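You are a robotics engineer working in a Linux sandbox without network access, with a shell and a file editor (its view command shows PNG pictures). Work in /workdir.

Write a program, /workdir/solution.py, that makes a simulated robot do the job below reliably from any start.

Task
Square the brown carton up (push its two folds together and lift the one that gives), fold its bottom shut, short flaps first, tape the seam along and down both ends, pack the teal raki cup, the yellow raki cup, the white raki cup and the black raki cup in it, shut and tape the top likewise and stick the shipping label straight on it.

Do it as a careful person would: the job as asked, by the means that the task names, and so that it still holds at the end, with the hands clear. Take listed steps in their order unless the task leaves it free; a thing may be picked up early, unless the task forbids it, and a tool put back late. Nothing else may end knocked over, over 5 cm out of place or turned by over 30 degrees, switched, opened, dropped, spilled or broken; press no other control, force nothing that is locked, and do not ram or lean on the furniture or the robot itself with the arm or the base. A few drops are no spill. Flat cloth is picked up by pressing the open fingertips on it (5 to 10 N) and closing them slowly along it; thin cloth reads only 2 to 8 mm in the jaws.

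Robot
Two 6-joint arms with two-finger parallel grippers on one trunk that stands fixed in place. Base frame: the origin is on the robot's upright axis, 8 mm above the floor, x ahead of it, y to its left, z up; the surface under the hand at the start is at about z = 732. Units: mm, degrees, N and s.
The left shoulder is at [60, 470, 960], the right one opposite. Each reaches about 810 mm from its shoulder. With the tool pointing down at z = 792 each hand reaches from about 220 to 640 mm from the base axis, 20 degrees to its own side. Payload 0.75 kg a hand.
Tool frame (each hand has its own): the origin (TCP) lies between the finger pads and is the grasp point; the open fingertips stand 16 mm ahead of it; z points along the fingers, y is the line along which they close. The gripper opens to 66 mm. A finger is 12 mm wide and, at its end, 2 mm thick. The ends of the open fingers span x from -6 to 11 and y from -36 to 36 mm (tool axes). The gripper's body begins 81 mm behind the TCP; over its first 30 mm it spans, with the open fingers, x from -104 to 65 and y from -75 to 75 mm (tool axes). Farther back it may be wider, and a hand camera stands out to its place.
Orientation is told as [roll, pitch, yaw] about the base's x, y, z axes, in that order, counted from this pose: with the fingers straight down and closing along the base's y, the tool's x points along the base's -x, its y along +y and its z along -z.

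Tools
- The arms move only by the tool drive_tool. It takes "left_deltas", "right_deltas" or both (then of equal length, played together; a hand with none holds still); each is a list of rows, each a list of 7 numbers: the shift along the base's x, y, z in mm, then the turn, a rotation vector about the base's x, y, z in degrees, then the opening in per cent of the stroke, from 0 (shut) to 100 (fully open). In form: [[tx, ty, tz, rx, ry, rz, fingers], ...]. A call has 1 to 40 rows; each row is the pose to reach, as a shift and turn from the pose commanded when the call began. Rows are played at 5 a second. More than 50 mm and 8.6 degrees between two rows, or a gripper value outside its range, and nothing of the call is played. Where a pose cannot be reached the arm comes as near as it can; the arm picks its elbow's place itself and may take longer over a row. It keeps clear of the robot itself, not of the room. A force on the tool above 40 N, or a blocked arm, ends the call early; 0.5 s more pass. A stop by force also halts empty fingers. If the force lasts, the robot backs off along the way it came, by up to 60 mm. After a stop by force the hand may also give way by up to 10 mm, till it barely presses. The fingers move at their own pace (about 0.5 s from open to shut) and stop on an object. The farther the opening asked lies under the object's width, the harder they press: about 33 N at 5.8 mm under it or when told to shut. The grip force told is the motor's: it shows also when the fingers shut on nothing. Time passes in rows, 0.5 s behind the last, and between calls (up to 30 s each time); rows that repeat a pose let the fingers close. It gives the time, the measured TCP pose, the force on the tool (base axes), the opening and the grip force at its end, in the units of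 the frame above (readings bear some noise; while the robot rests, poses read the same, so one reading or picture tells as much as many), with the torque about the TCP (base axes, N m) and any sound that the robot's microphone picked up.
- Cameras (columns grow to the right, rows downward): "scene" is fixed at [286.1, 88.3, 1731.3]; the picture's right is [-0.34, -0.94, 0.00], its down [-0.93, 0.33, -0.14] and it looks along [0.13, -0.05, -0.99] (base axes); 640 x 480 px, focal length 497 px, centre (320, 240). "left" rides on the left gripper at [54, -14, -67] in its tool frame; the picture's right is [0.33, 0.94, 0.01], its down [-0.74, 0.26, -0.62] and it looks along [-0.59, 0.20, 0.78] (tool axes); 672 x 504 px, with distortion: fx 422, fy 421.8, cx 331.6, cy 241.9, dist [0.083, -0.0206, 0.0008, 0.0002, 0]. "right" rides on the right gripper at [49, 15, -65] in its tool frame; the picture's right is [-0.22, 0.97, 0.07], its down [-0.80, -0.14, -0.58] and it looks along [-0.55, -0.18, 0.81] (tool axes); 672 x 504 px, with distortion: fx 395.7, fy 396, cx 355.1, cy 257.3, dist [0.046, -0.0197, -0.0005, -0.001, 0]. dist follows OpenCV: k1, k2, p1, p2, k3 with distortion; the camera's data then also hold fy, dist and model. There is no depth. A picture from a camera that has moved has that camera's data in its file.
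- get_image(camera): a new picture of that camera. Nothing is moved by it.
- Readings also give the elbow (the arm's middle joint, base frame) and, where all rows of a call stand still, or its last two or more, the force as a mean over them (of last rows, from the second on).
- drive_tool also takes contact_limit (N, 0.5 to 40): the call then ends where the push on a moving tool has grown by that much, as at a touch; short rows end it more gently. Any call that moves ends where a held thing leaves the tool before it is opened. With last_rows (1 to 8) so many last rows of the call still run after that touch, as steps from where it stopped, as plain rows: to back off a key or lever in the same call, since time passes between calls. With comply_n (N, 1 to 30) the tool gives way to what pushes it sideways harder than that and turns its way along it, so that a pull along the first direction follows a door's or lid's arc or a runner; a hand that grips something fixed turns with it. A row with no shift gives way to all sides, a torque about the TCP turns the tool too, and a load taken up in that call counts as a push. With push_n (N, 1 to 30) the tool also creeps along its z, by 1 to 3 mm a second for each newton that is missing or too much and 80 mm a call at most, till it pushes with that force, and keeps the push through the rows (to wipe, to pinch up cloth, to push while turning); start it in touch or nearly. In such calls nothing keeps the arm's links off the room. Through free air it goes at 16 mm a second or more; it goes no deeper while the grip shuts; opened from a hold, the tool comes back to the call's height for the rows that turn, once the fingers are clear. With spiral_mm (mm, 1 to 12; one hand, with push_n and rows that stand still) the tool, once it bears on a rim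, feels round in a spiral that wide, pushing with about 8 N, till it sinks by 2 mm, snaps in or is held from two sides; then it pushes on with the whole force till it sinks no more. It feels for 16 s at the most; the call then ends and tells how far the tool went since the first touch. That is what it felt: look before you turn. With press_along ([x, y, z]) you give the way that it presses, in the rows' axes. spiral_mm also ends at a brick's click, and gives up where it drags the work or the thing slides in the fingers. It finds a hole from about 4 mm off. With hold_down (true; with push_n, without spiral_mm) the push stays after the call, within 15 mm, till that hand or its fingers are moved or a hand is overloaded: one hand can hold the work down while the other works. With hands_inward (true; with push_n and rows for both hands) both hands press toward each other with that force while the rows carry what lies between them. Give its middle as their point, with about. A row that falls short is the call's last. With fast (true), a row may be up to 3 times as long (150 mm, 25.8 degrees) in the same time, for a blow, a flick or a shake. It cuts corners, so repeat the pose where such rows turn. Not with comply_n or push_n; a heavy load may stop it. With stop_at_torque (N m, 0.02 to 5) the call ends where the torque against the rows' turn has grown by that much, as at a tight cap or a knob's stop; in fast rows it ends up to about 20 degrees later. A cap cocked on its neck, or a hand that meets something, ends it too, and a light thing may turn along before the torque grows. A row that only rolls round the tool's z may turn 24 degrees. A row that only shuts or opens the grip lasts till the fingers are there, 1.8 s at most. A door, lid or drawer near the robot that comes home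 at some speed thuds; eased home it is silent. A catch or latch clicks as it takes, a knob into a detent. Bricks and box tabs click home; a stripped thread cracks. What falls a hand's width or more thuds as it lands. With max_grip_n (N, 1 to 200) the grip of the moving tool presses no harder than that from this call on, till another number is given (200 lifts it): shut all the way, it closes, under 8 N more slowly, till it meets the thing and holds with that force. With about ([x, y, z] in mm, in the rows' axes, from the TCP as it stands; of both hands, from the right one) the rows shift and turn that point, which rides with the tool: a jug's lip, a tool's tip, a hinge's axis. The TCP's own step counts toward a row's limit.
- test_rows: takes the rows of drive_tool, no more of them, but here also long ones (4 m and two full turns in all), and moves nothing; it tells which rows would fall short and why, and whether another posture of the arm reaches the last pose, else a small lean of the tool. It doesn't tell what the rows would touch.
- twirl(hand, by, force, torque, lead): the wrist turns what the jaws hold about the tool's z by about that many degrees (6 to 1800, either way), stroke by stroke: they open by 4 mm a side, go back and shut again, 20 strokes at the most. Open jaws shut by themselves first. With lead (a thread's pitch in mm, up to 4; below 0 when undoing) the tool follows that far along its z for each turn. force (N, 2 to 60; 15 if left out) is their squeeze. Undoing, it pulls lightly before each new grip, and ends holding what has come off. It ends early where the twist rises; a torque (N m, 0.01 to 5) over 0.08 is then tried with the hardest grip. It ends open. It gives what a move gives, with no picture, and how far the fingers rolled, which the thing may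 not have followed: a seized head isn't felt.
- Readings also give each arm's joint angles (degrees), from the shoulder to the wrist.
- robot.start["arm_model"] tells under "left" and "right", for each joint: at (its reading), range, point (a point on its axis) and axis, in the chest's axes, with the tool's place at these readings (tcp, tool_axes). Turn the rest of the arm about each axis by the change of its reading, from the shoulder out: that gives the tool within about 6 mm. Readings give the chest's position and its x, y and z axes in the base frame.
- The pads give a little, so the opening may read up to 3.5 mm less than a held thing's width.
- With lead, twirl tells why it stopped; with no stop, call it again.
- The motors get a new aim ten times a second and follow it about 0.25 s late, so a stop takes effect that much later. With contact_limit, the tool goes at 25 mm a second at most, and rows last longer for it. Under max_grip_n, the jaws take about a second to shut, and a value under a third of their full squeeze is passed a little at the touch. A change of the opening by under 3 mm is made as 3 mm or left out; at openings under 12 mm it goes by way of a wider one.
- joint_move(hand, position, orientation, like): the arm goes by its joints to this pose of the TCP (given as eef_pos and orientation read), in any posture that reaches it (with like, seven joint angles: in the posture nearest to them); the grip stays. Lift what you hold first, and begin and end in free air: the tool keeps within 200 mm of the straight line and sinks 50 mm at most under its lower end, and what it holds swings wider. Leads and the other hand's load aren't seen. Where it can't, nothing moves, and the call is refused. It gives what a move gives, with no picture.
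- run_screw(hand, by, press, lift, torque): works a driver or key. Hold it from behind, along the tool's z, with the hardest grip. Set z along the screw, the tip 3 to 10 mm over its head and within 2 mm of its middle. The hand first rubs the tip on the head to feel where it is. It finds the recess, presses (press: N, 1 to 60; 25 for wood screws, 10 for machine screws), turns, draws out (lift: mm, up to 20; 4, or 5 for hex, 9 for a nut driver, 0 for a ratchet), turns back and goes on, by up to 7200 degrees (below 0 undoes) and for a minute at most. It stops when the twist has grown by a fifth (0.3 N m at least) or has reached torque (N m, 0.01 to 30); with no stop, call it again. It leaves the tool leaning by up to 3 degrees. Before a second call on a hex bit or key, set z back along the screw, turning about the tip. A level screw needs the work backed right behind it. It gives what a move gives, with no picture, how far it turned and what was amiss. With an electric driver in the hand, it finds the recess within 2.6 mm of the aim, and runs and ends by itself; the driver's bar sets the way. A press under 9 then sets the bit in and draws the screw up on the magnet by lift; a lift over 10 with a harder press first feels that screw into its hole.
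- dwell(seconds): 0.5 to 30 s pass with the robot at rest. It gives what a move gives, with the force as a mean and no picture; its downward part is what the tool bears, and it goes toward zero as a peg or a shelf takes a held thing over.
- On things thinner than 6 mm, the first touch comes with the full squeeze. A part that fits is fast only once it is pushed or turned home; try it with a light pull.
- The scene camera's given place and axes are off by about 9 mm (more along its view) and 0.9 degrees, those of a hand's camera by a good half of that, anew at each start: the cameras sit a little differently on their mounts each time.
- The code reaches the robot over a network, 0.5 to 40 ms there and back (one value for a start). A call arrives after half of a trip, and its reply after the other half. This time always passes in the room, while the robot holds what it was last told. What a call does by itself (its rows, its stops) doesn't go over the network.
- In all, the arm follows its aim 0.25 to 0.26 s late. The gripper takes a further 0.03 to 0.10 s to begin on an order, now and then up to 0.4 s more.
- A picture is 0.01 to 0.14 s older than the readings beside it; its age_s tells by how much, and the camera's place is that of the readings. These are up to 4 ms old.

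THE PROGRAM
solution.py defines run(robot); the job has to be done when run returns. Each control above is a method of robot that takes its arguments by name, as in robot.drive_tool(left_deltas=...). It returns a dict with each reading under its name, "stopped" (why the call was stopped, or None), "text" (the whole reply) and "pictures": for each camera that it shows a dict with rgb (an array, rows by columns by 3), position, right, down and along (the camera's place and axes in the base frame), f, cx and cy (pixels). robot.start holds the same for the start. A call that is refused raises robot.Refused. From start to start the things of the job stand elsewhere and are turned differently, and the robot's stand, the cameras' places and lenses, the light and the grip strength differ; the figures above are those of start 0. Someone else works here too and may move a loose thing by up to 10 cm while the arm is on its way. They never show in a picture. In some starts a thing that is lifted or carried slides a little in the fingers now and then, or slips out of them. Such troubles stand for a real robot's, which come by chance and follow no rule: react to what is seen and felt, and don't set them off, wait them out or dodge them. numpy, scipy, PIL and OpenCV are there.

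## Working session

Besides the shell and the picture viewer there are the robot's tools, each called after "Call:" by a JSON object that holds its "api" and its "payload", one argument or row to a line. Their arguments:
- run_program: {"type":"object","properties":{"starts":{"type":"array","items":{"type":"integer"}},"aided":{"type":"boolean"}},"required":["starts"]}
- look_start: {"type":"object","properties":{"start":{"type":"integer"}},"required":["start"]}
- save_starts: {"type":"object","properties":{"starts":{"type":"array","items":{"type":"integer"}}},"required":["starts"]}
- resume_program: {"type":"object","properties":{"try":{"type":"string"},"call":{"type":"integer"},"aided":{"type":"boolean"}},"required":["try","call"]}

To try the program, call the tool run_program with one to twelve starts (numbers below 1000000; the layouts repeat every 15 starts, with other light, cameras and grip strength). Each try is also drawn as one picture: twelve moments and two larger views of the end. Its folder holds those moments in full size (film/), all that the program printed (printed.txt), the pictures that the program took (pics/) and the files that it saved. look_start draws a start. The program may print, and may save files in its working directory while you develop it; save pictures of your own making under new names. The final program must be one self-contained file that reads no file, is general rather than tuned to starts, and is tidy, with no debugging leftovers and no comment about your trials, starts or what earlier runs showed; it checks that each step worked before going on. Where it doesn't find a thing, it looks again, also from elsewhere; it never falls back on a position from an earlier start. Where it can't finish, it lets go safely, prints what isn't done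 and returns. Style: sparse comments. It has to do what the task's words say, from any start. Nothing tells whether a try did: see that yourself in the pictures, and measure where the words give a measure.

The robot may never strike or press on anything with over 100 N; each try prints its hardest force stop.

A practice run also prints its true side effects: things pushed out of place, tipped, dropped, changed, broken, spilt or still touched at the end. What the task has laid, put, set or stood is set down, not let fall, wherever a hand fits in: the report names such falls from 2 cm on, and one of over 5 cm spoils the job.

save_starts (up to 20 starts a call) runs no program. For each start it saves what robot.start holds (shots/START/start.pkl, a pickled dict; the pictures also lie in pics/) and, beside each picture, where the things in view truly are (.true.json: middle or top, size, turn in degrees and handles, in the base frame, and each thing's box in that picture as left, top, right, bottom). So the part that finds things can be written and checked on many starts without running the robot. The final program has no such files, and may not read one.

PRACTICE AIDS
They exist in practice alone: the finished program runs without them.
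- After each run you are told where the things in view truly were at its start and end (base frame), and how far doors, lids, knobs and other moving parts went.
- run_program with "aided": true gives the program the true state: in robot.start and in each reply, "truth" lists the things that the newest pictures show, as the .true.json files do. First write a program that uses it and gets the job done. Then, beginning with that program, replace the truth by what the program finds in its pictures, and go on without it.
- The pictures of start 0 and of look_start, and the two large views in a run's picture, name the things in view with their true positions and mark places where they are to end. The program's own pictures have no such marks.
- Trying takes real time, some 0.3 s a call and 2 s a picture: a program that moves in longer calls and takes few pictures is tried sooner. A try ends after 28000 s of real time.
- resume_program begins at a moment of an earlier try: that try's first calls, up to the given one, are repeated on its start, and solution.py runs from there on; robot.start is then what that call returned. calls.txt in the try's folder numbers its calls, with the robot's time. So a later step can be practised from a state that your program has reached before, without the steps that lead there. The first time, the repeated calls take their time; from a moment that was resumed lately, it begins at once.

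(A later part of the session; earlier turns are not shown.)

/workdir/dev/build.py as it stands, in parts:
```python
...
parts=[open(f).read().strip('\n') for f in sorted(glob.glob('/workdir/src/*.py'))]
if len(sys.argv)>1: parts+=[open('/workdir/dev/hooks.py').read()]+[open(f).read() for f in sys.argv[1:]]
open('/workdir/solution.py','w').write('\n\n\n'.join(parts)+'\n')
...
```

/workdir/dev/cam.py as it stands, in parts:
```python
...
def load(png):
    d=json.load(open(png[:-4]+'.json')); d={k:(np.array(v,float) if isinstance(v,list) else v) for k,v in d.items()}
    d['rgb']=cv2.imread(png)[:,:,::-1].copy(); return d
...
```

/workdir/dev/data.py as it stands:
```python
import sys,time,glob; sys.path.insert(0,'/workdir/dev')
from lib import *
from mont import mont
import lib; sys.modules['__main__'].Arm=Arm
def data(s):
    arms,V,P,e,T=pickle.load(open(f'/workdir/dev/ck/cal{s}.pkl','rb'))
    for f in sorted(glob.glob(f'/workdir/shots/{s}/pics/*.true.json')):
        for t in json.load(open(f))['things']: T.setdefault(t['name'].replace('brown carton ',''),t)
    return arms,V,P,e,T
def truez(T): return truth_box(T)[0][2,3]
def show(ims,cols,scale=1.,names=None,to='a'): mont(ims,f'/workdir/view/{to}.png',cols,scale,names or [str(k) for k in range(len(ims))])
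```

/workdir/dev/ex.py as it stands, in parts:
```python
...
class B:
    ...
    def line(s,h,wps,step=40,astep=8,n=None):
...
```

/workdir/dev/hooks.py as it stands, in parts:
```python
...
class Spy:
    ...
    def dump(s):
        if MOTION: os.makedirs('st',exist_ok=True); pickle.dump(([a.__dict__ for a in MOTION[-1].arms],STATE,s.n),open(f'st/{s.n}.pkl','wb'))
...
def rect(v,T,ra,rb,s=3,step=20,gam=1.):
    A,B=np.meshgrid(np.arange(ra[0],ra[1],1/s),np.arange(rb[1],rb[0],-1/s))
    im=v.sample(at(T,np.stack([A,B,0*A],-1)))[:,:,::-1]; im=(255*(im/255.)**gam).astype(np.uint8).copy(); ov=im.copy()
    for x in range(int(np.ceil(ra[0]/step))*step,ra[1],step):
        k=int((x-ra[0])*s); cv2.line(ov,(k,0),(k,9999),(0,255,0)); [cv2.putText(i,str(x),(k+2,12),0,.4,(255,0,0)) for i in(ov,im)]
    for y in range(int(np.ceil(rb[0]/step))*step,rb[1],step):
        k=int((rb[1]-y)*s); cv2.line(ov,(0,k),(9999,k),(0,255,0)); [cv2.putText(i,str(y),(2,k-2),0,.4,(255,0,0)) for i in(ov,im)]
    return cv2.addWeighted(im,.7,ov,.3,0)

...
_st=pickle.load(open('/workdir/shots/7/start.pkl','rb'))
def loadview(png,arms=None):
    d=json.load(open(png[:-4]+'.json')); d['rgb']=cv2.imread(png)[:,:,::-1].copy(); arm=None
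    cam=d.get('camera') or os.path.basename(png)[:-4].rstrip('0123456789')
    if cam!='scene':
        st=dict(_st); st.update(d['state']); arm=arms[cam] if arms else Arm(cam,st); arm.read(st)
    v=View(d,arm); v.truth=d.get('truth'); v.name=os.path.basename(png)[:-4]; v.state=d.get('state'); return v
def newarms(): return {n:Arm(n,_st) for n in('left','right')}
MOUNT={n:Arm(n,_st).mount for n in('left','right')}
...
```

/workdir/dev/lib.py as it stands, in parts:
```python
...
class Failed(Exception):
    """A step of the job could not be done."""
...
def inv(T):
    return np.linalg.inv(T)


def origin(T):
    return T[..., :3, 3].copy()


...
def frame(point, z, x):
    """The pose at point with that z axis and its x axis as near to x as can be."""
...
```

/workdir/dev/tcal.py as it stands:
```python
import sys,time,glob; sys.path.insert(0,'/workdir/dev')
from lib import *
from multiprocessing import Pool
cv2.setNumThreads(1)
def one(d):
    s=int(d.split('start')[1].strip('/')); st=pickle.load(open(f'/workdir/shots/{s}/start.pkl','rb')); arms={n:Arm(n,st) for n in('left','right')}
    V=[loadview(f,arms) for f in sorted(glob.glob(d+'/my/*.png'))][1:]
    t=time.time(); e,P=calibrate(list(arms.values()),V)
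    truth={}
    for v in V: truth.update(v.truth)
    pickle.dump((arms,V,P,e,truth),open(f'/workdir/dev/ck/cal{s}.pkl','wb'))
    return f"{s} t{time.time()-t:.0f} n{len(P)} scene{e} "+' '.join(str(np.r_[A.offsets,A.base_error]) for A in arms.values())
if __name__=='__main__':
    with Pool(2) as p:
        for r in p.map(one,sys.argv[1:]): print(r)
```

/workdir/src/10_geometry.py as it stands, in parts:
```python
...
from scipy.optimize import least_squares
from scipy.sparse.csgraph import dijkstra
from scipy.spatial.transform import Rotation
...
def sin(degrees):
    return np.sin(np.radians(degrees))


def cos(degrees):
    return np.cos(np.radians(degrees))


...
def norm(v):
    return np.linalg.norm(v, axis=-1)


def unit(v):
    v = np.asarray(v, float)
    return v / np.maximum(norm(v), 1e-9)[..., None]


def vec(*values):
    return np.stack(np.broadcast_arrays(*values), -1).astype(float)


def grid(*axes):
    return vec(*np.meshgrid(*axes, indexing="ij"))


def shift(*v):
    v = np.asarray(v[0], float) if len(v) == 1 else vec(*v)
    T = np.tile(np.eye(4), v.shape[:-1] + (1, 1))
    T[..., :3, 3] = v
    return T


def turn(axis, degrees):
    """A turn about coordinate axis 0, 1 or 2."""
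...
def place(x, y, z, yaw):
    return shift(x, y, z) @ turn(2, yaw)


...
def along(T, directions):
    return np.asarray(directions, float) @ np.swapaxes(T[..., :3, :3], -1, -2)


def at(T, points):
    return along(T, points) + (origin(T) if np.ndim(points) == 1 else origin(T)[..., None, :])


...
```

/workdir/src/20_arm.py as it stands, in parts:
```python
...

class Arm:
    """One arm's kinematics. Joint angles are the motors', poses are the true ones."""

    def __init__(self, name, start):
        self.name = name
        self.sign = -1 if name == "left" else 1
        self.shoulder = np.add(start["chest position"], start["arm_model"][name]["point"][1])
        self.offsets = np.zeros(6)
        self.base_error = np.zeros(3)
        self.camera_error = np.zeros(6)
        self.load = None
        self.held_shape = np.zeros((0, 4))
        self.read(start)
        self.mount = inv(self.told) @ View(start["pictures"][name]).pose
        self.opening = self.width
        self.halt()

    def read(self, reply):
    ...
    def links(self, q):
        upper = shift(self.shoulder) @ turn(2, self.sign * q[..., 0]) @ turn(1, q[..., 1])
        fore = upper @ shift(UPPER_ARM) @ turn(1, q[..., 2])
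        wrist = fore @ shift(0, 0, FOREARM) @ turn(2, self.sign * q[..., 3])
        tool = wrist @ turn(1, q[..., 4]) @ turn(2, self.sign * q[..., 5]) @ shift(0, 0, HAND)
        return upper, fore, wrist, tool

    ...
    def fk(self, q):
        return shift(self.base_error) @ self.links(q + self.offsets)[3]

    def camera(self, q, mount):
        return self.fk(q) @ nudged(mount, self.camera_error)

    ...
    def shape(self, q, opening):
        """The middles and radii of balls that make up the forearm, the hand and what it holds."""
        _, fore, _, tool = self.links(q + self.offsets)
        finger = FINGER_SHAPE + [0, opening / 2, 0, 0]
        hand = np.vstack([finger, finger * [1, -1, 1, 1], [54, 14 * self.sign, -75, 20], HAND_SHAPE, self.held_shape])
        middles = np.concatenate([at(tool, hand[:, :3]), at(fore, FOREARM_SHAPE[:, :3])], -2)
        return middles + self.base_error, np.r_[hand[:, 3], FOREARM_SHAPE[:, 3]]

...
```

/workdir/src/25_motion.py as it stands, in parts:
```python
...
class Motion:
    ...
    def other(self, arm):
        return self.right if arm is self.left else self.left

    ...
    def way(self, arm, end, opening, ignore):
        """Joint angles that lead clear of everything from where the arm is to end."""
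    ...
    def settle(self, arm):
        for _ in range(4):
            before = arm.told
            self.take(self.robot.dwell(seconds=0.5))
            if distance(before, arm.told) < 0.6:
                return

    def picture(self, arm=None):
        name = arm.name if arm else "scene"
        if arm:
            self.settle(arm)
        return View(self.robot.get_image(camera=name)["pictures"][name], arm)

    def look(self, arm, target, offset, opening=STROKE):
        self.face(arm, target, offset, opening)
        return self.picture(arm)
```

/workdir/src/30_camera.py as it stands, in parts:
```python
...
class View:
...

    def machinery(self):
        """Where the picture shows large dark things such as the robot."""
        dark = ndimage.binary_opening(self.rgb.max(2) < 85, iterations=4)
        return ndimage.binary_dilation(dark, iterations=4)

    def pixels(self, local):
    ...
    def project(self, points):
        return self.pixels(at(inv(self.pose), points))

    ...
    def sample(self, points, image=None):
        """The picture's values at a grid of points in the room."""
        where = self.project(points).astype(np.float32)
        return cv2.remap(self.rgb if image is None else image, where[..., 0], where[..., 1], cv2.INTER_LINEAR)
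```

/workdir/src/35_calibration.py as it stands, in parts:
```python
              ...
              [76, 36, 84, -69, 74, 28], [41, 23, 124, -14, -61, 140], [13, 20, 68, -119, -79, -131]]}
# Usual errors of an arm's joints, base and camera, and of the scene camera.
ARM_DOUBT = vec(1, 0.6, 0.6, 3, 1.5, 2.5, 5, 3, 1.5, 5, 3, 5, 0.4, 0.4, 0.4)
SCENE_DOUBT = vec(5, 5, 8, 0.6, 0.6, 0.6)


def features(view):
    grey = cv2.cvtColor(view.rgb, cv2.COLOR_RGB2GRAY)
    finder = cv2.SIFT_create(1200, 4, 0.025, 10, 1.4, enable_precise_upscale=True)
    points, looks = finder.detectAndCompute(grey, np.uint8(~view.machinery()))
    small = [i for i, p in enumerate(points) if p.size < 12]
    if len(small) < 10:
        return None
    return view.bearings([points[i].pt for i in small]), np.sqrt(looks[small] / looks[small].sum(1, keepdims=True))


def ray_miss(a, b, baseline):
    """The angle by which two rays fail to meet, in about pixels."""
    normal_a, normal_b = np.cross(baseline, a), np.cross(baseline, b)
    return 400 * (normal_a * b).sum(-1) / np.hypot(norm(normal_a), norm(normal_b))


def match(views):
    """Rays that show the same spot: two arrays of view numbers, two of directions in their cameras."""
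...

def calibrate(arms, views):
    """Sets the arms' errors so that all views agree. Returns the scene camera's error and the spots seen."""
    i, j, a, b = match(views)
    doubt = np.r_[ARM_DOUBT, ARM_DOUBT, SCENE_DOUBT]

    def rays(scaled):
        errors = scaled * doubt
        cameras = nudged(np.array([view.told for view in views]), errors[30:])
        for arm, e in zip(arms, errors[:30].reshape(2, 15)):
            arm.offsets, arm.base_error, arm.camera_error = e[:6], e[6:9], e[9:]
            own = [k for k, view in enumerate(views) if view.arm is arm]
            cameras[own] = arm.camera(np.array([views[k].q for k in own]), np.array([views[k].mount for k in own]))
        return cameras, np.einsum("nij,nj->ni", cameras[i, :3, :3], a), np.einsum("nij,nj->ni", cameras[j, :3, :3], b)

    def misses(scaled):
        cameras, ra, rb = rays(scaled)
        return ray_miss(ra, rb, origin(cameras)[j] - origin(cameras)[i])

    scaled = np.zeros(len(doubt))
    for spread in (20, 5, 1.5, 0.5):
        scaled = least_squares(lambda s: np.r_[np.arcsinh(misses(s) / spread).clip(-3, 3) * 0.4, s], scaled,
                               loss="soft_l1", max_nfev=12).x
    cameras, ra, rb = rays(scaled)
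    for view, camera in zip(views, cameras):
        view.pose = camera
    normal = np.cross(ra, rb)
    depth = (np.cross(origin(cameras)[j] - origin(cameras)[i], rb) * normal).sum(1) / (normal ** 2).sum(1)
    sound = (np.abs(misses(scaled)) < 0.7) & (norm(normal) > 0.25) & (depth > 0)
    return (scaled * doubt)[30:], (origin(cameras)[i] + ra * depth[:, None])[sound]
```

```bash
cd /workdir && cat > src/40_carton.py <<'EOF'
# ------------------------------------------------------------------ carton

LENGTH, WIDTH, CARD, FLAP = 190.0, 140.0, 3.5, 70.8
HALF_HEIGHT = 47.5
FRONT, RIGHT, BACK, LEFT = SIDES = range(4)
CREASES = (45.7, 41.7, 45.7, 41.7)


class Carton:
    """Its frame lies in the middle: x toward the right wall, y toward the back wall, z toward the mouth.

    The mouth is the end that is worked on. The folds are its four flaps' angles; the other end is open or sealed.
    """

    def __init__(self, pose, shear, folds=(0, 0, 0, 0), sealed=False):
        self.pose, self.shear, self.folds, self.sealed = pose, shear, np.array(folds, float), sealed

    @staticmethod
    def lying(base, shear):
        """The carton with the middle of its front wall on base and the mouth toward that frame's -y."""
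        return Carton(base @ shift(WIDTH / 2 * cos(shear), 0, CARD + WIDTH / 2 * sin(shear)) @ turn(0, 90), shear)

    def but(self, **changes):
        return Carton(**{**vars(self), **changes})

    def wall(self, side):
        """The frame in the middle of a wall's card: z outward, y toward the mouth."""
        if side % 2:
            middle = place(LENGTH / 2, 0, 0, self.shear)
        else:
            middle = shift(-WIDTH / 2 * vec(cos(self.shear), sin(self.shear), 0))
        return self.pose @ turn(2, side // 2 * 180) @ middle @ turn(0, 90) @ shift(0, 0, CARD / 2)

    def flap(self, side, fold=None, end=1):
        """The frame in the middle of a flap's crease: z outward, y toward its free edge."""
        fold = self.folds[..., side] if fold is None else fold
        return self.wall(side) @ turn(2, 90 - 90 * end) @ shift(0, CREASES[side], 0) @ turn(0, -fold)

    def panels(self):
        boxes = []
        for side in SIDES:
            half = vec((WIDTH if side % 2 else LENGTH) / 2, CREASES[side], CARD / 2)
            boxes.append((self.wall(side), half))
            for hinge in (self.flap(side), self.flap(side, 90 * self.sealed, -1)):
                boxes.append((hinge @ shift(0, FLAP / 2, 0), vec(half[0] - 2.9, FLAP / 2, CARD / 2)))
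        return boxes
EOF
cat > src/45_vision.py <<'EOF'
# ------------------------------------------------------------------ vision

CORNERS = grid([-1, 1], [-1, 1], [-1, 1]).reshape(-1, 3)


def corners(boxes):
    return [at(pose, CORNERS * half) for pose, half in boxes]


def ring(x, y, z, radius):
    angles = np.arange(0, 361, 10)
    return vec(x + radius * cos(angles), y + radius * sin(angles), z)


def stroke(*points):
    return np.vstack([np.linspace(a, b, int(norm(np.subtract(b, a)) / 4) + 2) for a, b in zip(points, points[1:])])


def rectangle(x0, y0, x1, y1, z):
    return stroke((x0, y0, z), (x1, y0, z), (x1, y1, z), (x0, y1, z), (x0, y0, z))


def edges(outline):
    """The middles and directions of the short pieces that make up a list of lines."""
    a, b = np.vstack([line[:-1] for line in outline]), np.vstack([line[1:] for line in outline])
    long = norm(b - a) > 0.1
    return (a + b)[long] / 2, unit(b - a)[long]


def climb(score, start, spread, rounds=16, count=50):
    """The values near start that score best; score rates many rows of values at once."""
    random = np.random.default_rng(0)
    best, scatter = np.zeros(len(start)), np.eye(len(start))
    for _ in range(rounds):
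        tries = random.multivariate_normal(best, scatter, count)
        good = tries[np.argsort(score(start + tries * spread))[-count // 5:]]
        scatter = 0.5 * scatter + 0.5 * (good - best).T @ (good - best) / len(good)
        best = good.mean(0)
    return start + best * spread


def edge_map(views, points):
    """Edges that the views agree on in a level grid of points, as complex numbers of twice their angle."""
    total, count = 0, 0.7
    for view in views:
        seen = ndimage.binary_erosion(view.sample(points, view.clear) > 0, iterations=2)
        picture = view.sample(points, cv2.GaussianBlur(np.sqrt(view.tones), (0, 0), 1 if view.arm else 0.4))
        slope = (cv2.Sobel(picture, -1, 0, 1) + 1j * cv2.Sobel(picture, -1, 1, 0)) ** 2
        slope = slope.mean(-1)
        total, count = total + seen * slope / (np.abs(slope) + 0.04), count + seen
    return total / count


def search(views, outline, points, yaws):
    """How well the outline fits at each of a level grid of points, and at which of the yaws."""
    found = edge_map(views, points)
    cell = points[1, 0, 0] - points[0, 0, 0]
    middles, directions = edges(outline)
    reach = int(norm(middles[:, :2]).max() / cell) + 3
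    fits = []
    for yaw in yaws:
        where, d = np.round(at(turn(2, yaw), middles) / cell).astype(int) + reach, along(turn(2, yaw), directions)
        stamp = np.zeros((2 * reach + 1,) * 2, complex)
        np.add.at(stamp, (where[:, 0], where[:, 1]), (d[:, 1] + 1j * d[:, 0]) ** 2 / len(d))
        fits.append(ndimage.gaussian_filter(fftconvolve(found, stamp[::-1, ::-1], "same").real, 0.6))
    return np.max(fits, 0), np.asarray(yaws)[np.argmax(fits, 0)]


def best_place(views, outline, points, yaws):
    fit, yaw = search(views, outline, points, yaws)
    k = np.unravel_index(fit.argmax(), fit.shape)
    return place(*points[k], yaw[k]), fit[k]


def contrast(views, outline, poses):
    """How sharply the pictures change across a level outline at each of the poses."""
    middles, directions = edges(outline)
    sides = [at(poses, middles + side * np.cross(directions, Z)) for side in (-0.8, 0.8)]
    total = 0
    for view in views:
        inner, outer = [np.sqrt(view.sample(side, view.tones)) for side in sides]
        total += (np.tanh(3 * norm(inner - outer)) * view.sample(sides[0], view.clear)).mean(-1)
    return total / len(views)


def cover(views, weights, solids):
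    """The sum of each view's weights under the outline of convex solids, for many tries of them at once."""
    total = np.zeros(len(solids[0]))
    for view, weight in zip(views, weights):
        scale = len(weight) / len(view.rgb)
        drawn = [np.int32(((view.project(solid) + 0.5) * scale - 0.5) * 16) for solid in solids]
        for k in range(len(total)):
            mask = np.zeros(weight.shape, np.uint8)
            for solid in drawn:
                cv2.fillConvexPoly(mask, cv2.convexHull(solid[k]), 1, shift=4)
            total[k] += cv2.mean(weight, mask)[0] * cv2.countNonZero(mask) / scale ** 2
    return total
EOF
python3 - <<'EOF'
p='/workdir/src/10_geometry.py'; s=open(p).read()
s=s.replace("from scipy.sparse.csgraph","from scipy.signal import fftconvolve\nfrom scipy.sparse.csgraph")
open(p,'w').write(s)
p='/workdir/src/30_camera.py'; s=open(p).read()
s=s.replace('''    def machinery(self):
        """Where the picture shows large dark things such as the robot."""
        dark = ndimage.binary_opening(self.rgb.max(2) < 85, iterations=4)
        return ndimage.binary_dilation(dark, iterations=4)
''','''    def balance(self, white):
        """Sets the colours relative to white, and where no large dark thing such as the robot reaches in."""
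        self.tones = np.float32(self.rgb / white)
        smooth = cv2.blur(self.tones, (3, 3))
        dark = (smooth.max(2) < 0.45) & (smooth[..., 0] - 1.25 * smooth[..., 2] < 0.03)
        dark = ndimage.binary_opening(dark, iterations=4, border_value=1)
        robot = ndimage.binary_propagation(np.zeros_like(dark), mask=dark, border_value=1)
        self.clear = np.uint8(~ndimage.binary_dilation(robot, iterations=4))
''')
open(p,'w').write(s)
p='/workdir/src/35_calibration.py'; s=open(p).read()
s=s.replace("np.uint8(~view.machinery())","view.clear")
s=s.replace('''def features(view):''','''def white_of(views):
    colours = np.vstack([view.rgb[::8, ::8].reshape(-1, 3) for view in views])
    return np.median(colours[colours.min(1) >= np.percentile(colours.min(1), 55)], 0)


def features(view):''')
open(p,'w').write(s)
p='/workdir/dev/data.py'; s=open(p).read()
s=s.replace("    return arms,V","    whiten(V)\n    return arms,V")
open(p,'w').write(s)
p='/workdir/dev/tcal.py'; s=open(p).read()
s=s.replace("    t=time.time(); e,P","    whiten(V); t=time.time(); e,P")
open(p,'w').write(s)
open('/workdir/dev/hooks.py','a').write('''def whiten(V):
    for a in {v.arm for v in V}:
        own=[v for v in V if v.arm is a]; w=white_of(own)
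        for v in own: v.balance(w)
def draw(v,lines,col=(0,255,0),im=None,k=1):
    if im is None: im=cv2.resize(v.rgb[:,:,::-1],None,fx=k,fy=k,interpolation=cv2.INTER_CUBIC)
    k=len(im)/len(v.rgb)
    for l in lines: cv2.polylines(im,[np.int32(((v.project(l)+.5)*k-.5)*16)],False,col,1,cv2.LINE_AA,4)
    return im
def wire(boxes): return [at(p,np.array([[-1,-1,0],[1,-1,0],[1,1,0],[-1,1,0],[-1,-1,0]])*h) for p,h in boxes]
''')
EOF
python3 dev/build.py; cat > /tmp/a.py <<'EOF'
exec(open('/workdir/dev/data.py').read())
ims=[]
for s in (14,10,4):
    arms,V,P,e,T=data(s); z=truez(T)
    for h,sel in ((50,V),(50,[V[k] for k in (0,1,2,12,13,14,24)])):
        G=grid(np.arange(200,750,2.),np.arange(-480,650,2.),[z+h])[:,:,0]; t=time.time(); F=edge_map(sel,G); print(time.time()-t)
        ims.append(cv2.cvtColor(np.uint8(np.abs(F)[::-1,::-1]*300).copy(),cv2.COLOR_GRAY2BGR))
    ims.append(np.vstack([np.hstack([cv2.resize(V[k].rgb[:,:,::-1]*V[k].clear[...,None]+np.uint8([120,0,0])*(1-V[k].clear[...,None]),(188,137)) for k in r]) for r in ((0,1,24),(12,13,14))]))
show(ims,3)
EOF
python3 /tmp/a.py
```

```text
0.7730543613433838
0.18720102310180664
0.49988412857055664
0.13303542137145996
0.5043060779571533
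0.12866926193237305
```

View /workdir/view/a.png

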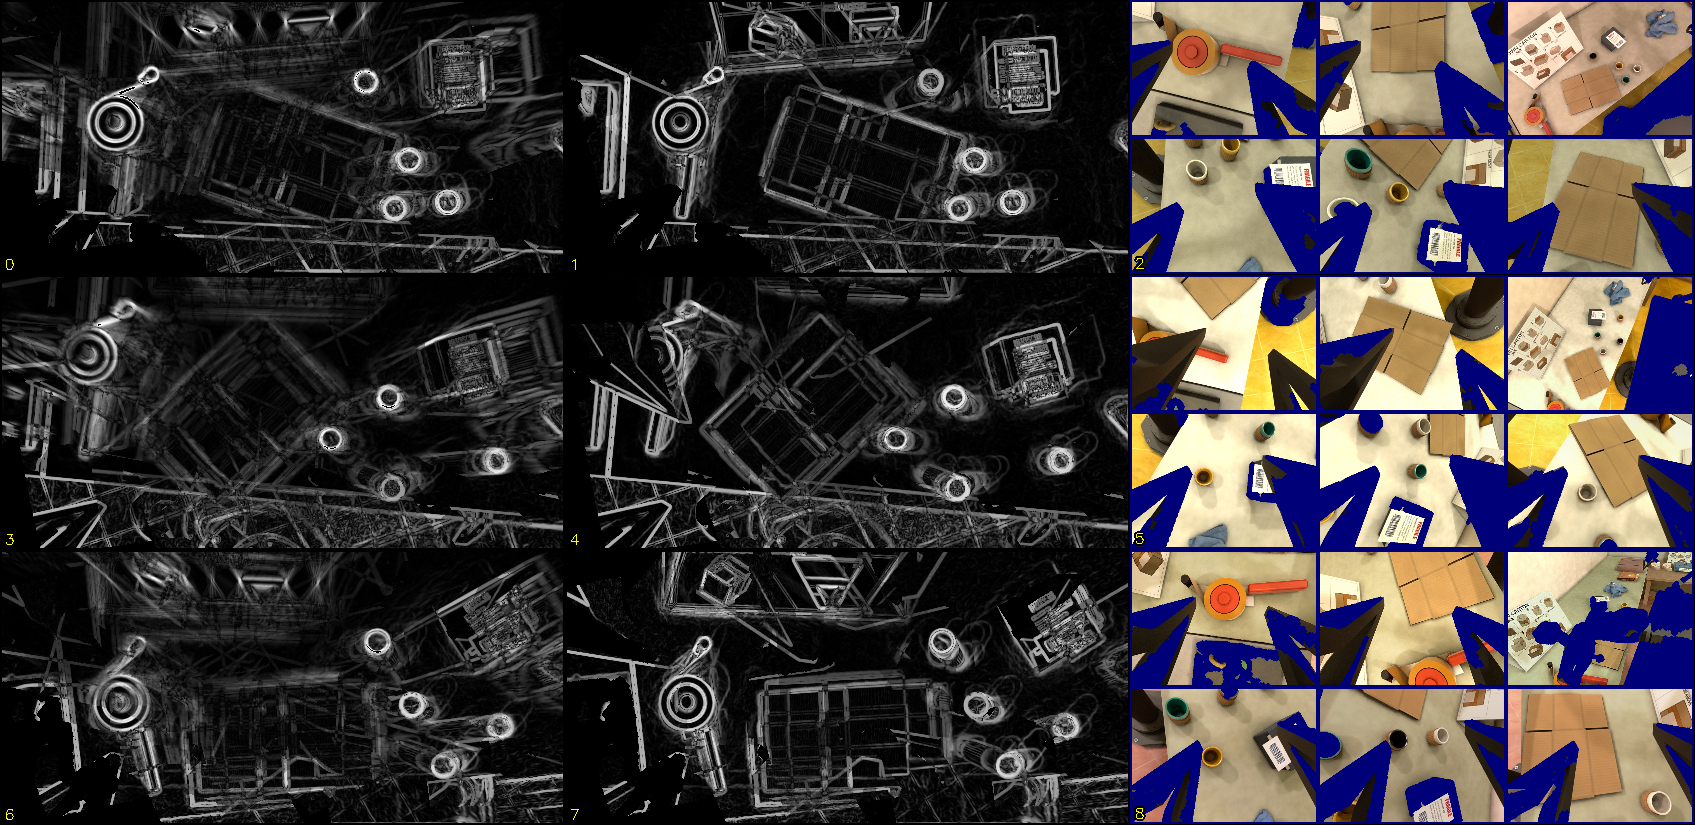

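```bash
cd /workdir && cat > src/30_camera.py <<'EOF'
# ----------------------------------------------------------------- cameras

FINGER = np.linspace([[-6, -1, 17.5], [9, -1, 17.5], [9, 3.5, 17.5], [-6, 3.5, 17.5]],
                     [[-33, -1, -55], [36, -1, -55], [36, 33, -55], [-33, 33, -55]], 8).reshape(-1, 3)


class View:
    """A hand camera's picture with its lens and its pose (x right, y down, z along)."""

    def __init__(self, picture, arm, other):
        self.rgb = picture["rgb"]
        self.focal = vec(picture["f"], picture.get("fy", picture["f"]))
        self.centre = vec(picture["cx"], picture["cy"])
        self.lens = np.array(picture.get("dist", np.zeros(5)), float)
        self.arm, self.q, self.width = arm, arm.q, arm.width
        self.mount = inv(arm.links(arm.q)[3]) @ camera_place(picture)
        self.other_shape = other.shape(other.q, other.width)
        self.develop()

    def develop(self):
        """Works out the pose, the colours relative to white and where the robot is not in the way."""
        self.pose = self.arm.camera(self.q, self.mount)
        self.tones = np.float32(self.rgb / self.arm.white)
        self.clear = np.ones(self.rgb.shape[:2], np.uint8)
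        for side in (1, -1):
            finger = at(self.arm.fk(self.q), (FINGER + Y * self.width / 2) * [1, side, 1])
            cv2.fillConvexPoly(self.clear, cv2.convexHull(np.int32(self.project(finger))), 0)
        for middle, radius in zip(*self.other_shape):
            local = at(inv(self.pose), middle)
            if local[2] > 1.5 * radius:
                rim = at(frame(local, local, X), ring(0, 0, 0, 1.2 * radius))
                cv2.fillConvexPoly(self.clear, cv2.convexHull(np.int32(self.pixels(rim))), 0)

    def pixels(self, local):
        depth = np.maximum(local[..., 2], 1e-3)
        x, y = np.clip(local[..., 0] / depth, -9, 9), np.clip(local[..., 1] / depth, -9, 9)
        k1, k2, p1, p2, _ = self.lens
        r2 = np.minimum(x * x + y * y, 2)
        k = 1 + k1 * r2 + k2 * r2 * r2
        bent = np.stack([x * k + 2 * p1 * x * y + p2 * (r2 + 2 * x * x),
                         y * k + 2 * p2 * x * y + p1 * (r2 + 2 * y * y)], -1)
        return bent * self.focal + self.centre

    def project(self, points):
        return self.pixels(at(inv(self.pose), points))

    def bearings(self, pixels):
        K = np.array([[self.focal[0], 0, self.centre[0]], [0, self.focal[1], self.centre[1]], [0, 0, 1]])
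        flat = cv2.undistortPoints(np.array(pixels, float).reshape(-1, 1, 2), K, self.lens).reshape(-1, 2)
        return unit(np.c_[flat, np.ones(len(flat))])

    def sample(self, points, image):
        """An image's values at a grid of points in the room."""
        where = self.project(points).astype(np.float32)
        return cv2.remap(image, where[..., 0], where[..., 1], cv2.INTER_LINEAR)
EOF
python3 - <<'EOF'
import re
def sub(p,*pairs):
    p='/workdir/'+p; s=open(p).read()
    for a,b in pairs:
        assert a in s,(p,a); s=s.replace(a,b)
    open(p,'w').write(s)
open('/workdir/dev/ed.py','w').write('''def sub(p,*pairs):
    p='/workdir/'+p; s=open(p).read()
    for a,b in pairs:
        assert a in s,(p,a); s=s.replace(a,b)
    open(p,'w').write(s)
def cut(p,start,end,new=''):
    p='/workdir/'+p; s=open(p).read(); i=s.index(start); j=s.index(end,i+1) if end else len(s)
    open(p,'w').write(s[:i]+new+s[j:])
''')
exec(open('/workdir/dev/ed.py').read())
sub('src/20_arm.py',('View(start["pictures"][name]).pose','camera_place(start["pictures"][name])'),
('class Arm:','''def camera_place(picture):
    return frame(picture["position"], picture["along"], np.array(picture["right"]))


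class Arm:'''),('        self.load = None\n','        self.white = vec(200, 200, 200)\n        self.load = None\n'))
cut('src/25_motion.py','    def picture(','    def look(','''    def picture(self, arm):
        self.settle(arm)
        return View(self.robot.get_image(camera=arm.name)["pictures"][arm.name], arm, self.other(arm))

''')
sub('src/35_calibration.py',("# Usual errors of an arm's joints, base and camera, and of the scene camera.","# Usual errors of an arm's joints, base and camera."),("SCENE_DOUBT = vec(5, 5, 8, 0.6, 0.6, 0.6)\n",""),
("    points, looks = finder.detectAndCompute(grey, view.clear)","    dark = ndimage.binary_dilation(ndimage.binary_opening(grey < 80, iterations=4), iterations=4)\n    points, looks = finder.detectAndCompute(grey, np.uint8(~dark))"))
cut('src/35_calibration.py','def white_of','def features')
cut('src/35_calibration.py','def calibrate',None,'''def calibrate(arms, views):
    """Sets the arms' errors so that all views agree, and each camera's white. Returns the spots seen."""
    i, j, a, b = match(views)
    angles, mounts = np.array([view.q for view in views]), np.array([view.mount for view in views])

    def rays(scaled):
        cameras = np.zeros_like(mounts)
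        for arm, errors in zip(arms, scaled.reshape(2, -1) * ARM_DOUBT):
            arm.offsets, arm.base_error, arm.camera_error = np.split(errors, [6, 9])
            own = [view.arm is arm for view in views]
            cameras[own] = arm.camera(angles[own], mounts[own])
        return along(cameras[i], a[:, None])[:, 0], along(cameras[j], b[:, None])[:, 0], origin(cameras)

    def misses(scaled):
        ra, rb, eyes = rays(scaled)
        return ray_miss(ra, rb, eyes[j] - eyes[i])

    scaled = np.zeros(2 * len(ARM_DOUBT))
    for spread in (20, 5, 1.5, 0.5):
        scaled = least_squares(lambda s: np.r_[np.arcsinh(misses(s) / spread).clip(-3, 3) * 0.4, s], scaled,
                               loss="soft_l1", max_nfev=12).x
    met = np.abs(misses(scaled)) < 0.7
    if met.mean() < 0.5:
        raise Failed("the cameras' views do not agree")
    for arm in arms:
        colours = np.vstack([view.rgb[::8, ::8].reshape(-1, 3) for view in views if view.arm is arm])
        arm.white = np.median(colours[colours.min(1) >= np.percentile(colours.min(1), 55)], 0)
    for view in views:
        view.develop()
    ra, rb, eyes = rays(scaled)
    normal = np.cross(ra, rb)
    depth = (np.cross(eyes[j] - eyes[i], rb) * normal).sum(1) / (normal ** 2).sum(1)
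    return (eyes[i] + ra * depth[:, None])[met & (norm(normal) > 0.25) & (depth > 0)]
''')
cut('dev/hooks.py','def loadview','def newarms','''def loadview(png,arms):
    d=json.load(open(png[:-4]+'.json')); d['rgb']=cv2.imread(png)[:,:,::-1].copy(); cam=d['camera']
    for a in arms.values(): a.read(d['state'])
    v=View(d,arms[cam],arms['left' if cam=='right' else 'right']); v.truth=d.get('truth'); v.name=os.path.basename(png)[:-4]; v.state=d.get('state'); return v
''')
cut('dev/hooks.py','def whiten','def draw')
sub('dev/hooks.py',("-1)))[:,:,::-1]; im=(255","-1)),v.rgb)[:,:,::-1]; im=(255"))
sub('dev/data.py',("    whiten(V)\n","    for v in V: v.develop()\n"))
sub('dev/tcal.py',("whiten(V); ",""),('"/my/*.png"))][1:]','"/my/*[lr].png"))]'),("e,P=calibrate","e=0;P=calibrate"),("    pickle.dump((arms","    for v in V: del v.tones,v.clear\n    pickle.dump((arms"),("    truth={}\n","    truth=json.load(open(sorted(glob.glob(d+'/my/*s.json'))[-1]))['truth']\n"))
EOF
python3 dev/build.py; OMP_NUM_THREADS=1 OPENBLAS_NUM_THREADS=1 python3 dev/tcal.py runs/063_* runs/064_* 2>&1 | cut -c1-14 | tr '\n' ' '
cat > /tmp/a.py <<'EOF'
exec(open('/workdir/dev/data.py').read())
ims=[]
for s in (14,10,4,7):
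    arms,V,P,e,T=data(s)
    ims+=[cv2.add(V[k].rgb[:,:,::-1],np.uint8([90,0,0])*(1-V[k].clear[...,None])) for k in (0,2,13,14)]
show(ims,4,.55)
EOF
python3 /tmp/a.py
```

```text
  File "<stdin>", line 73, in <module>
  File "<string>", line 4, in sub
AssertionError: ('/workdir/dev/tcal.py', '"/my/*.png"))][1:]')
Traceback (most recent call last):
  File "/tmp/a.py", line 4, in <module>
    arms,V,P,e,T=data(s)
                 ~~~~^^^
  File "<string>", line 9, in data
  File "/workdir/dev/lib.py", line 531, in develop
    self.tones = np.float32(self.rgb / self.arm.white)
                                       ^^^^^^^^^^^^^^
AttributeError: 'Arm' object has no attribute 'white'
```

View /workdir/view/a.png

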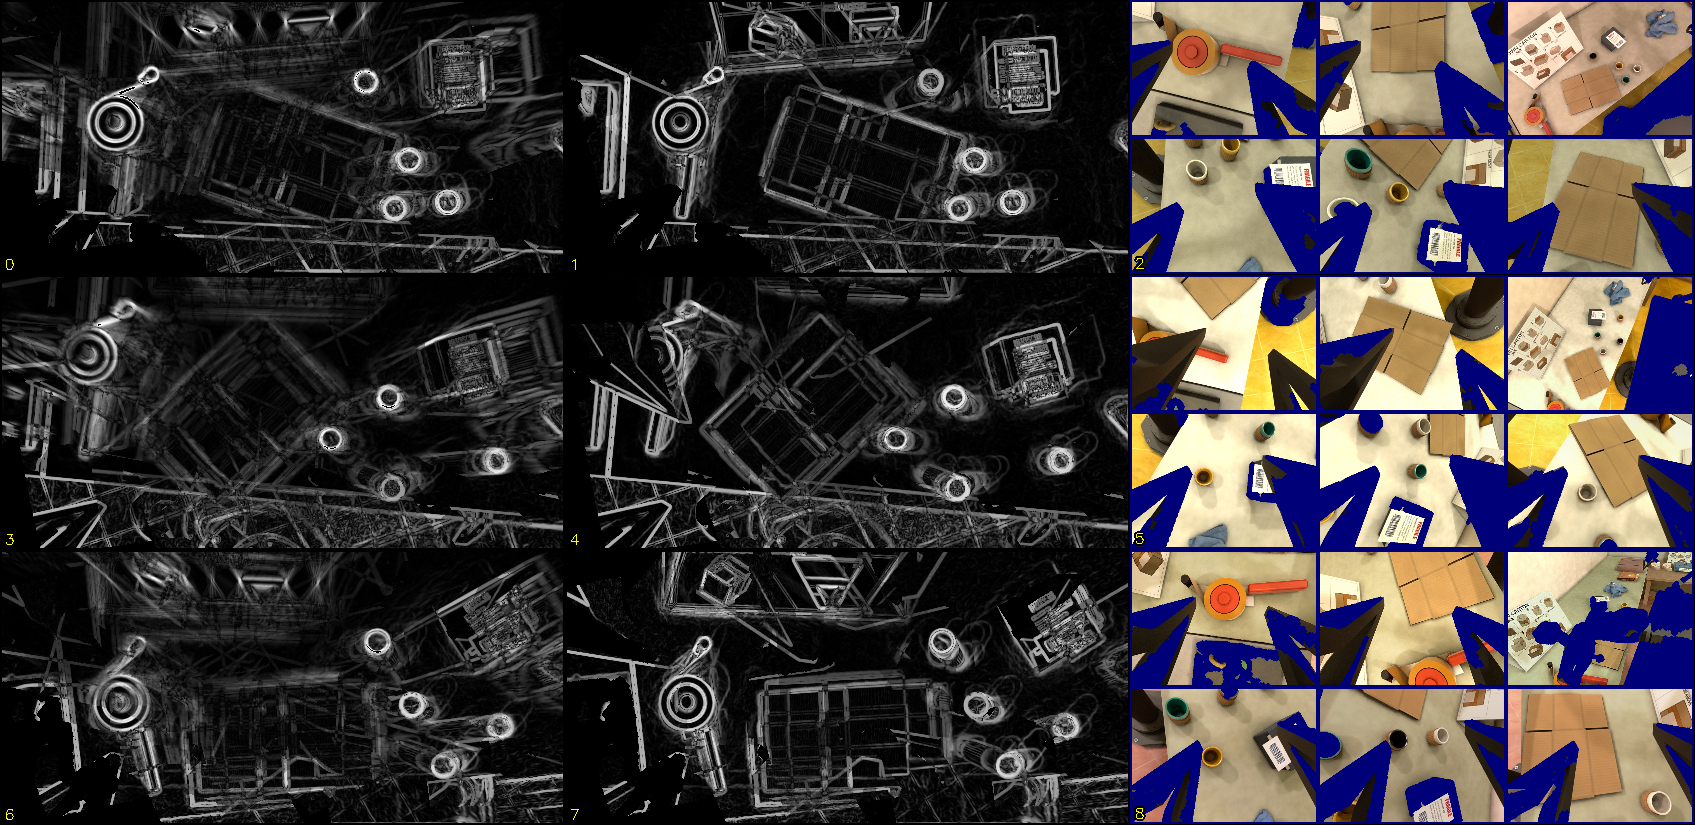

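```bash
cd /workdir && python3 - <<'EOF'
exec(open('/workdir/dev/ed.py').read())
sub('dev/tcal.py',("whiten(V); ",""),("'/my/*.png'))][1:]","'/my/*[lr].png'))]"),("e,P=calibrate","e=0;P=calibrate"),("    pickle.dump((arms","    for v in V: del v.tones,v.clear\n    pickle.dump((arms"),("    truth={}\n","    truth=json.load(open(sorted(glob.glob(d+'/my/*s.json'))[-1]))['truth']\n"))
EOF
OMP_NUM_THREADS=1 OPENBLAS_NUM_THREADS=1 python3 dev/tcal.py runs/063_* runs/064_* 2>&1 | cut -c1-14 | tr '\n' ' '; python3 /tmp/a.py
```

```text
14 t8 n7723 sc 3 t7 n5245 sce 7 t7 n3667 sce 0 t7 n6562 sce 1 t6 n5365 sce 10 t7 n4477 sc 11 t6 n5306 sc 12 t7 n5287 sc 13 t6 n5704 sc 2 t7 n3160 sce 4 t7 n5458 sce 5 t7 n6238 sce 6 t7 n5268 sce 8 t7 n4992 sce 9 t7 n5682 sce 
```

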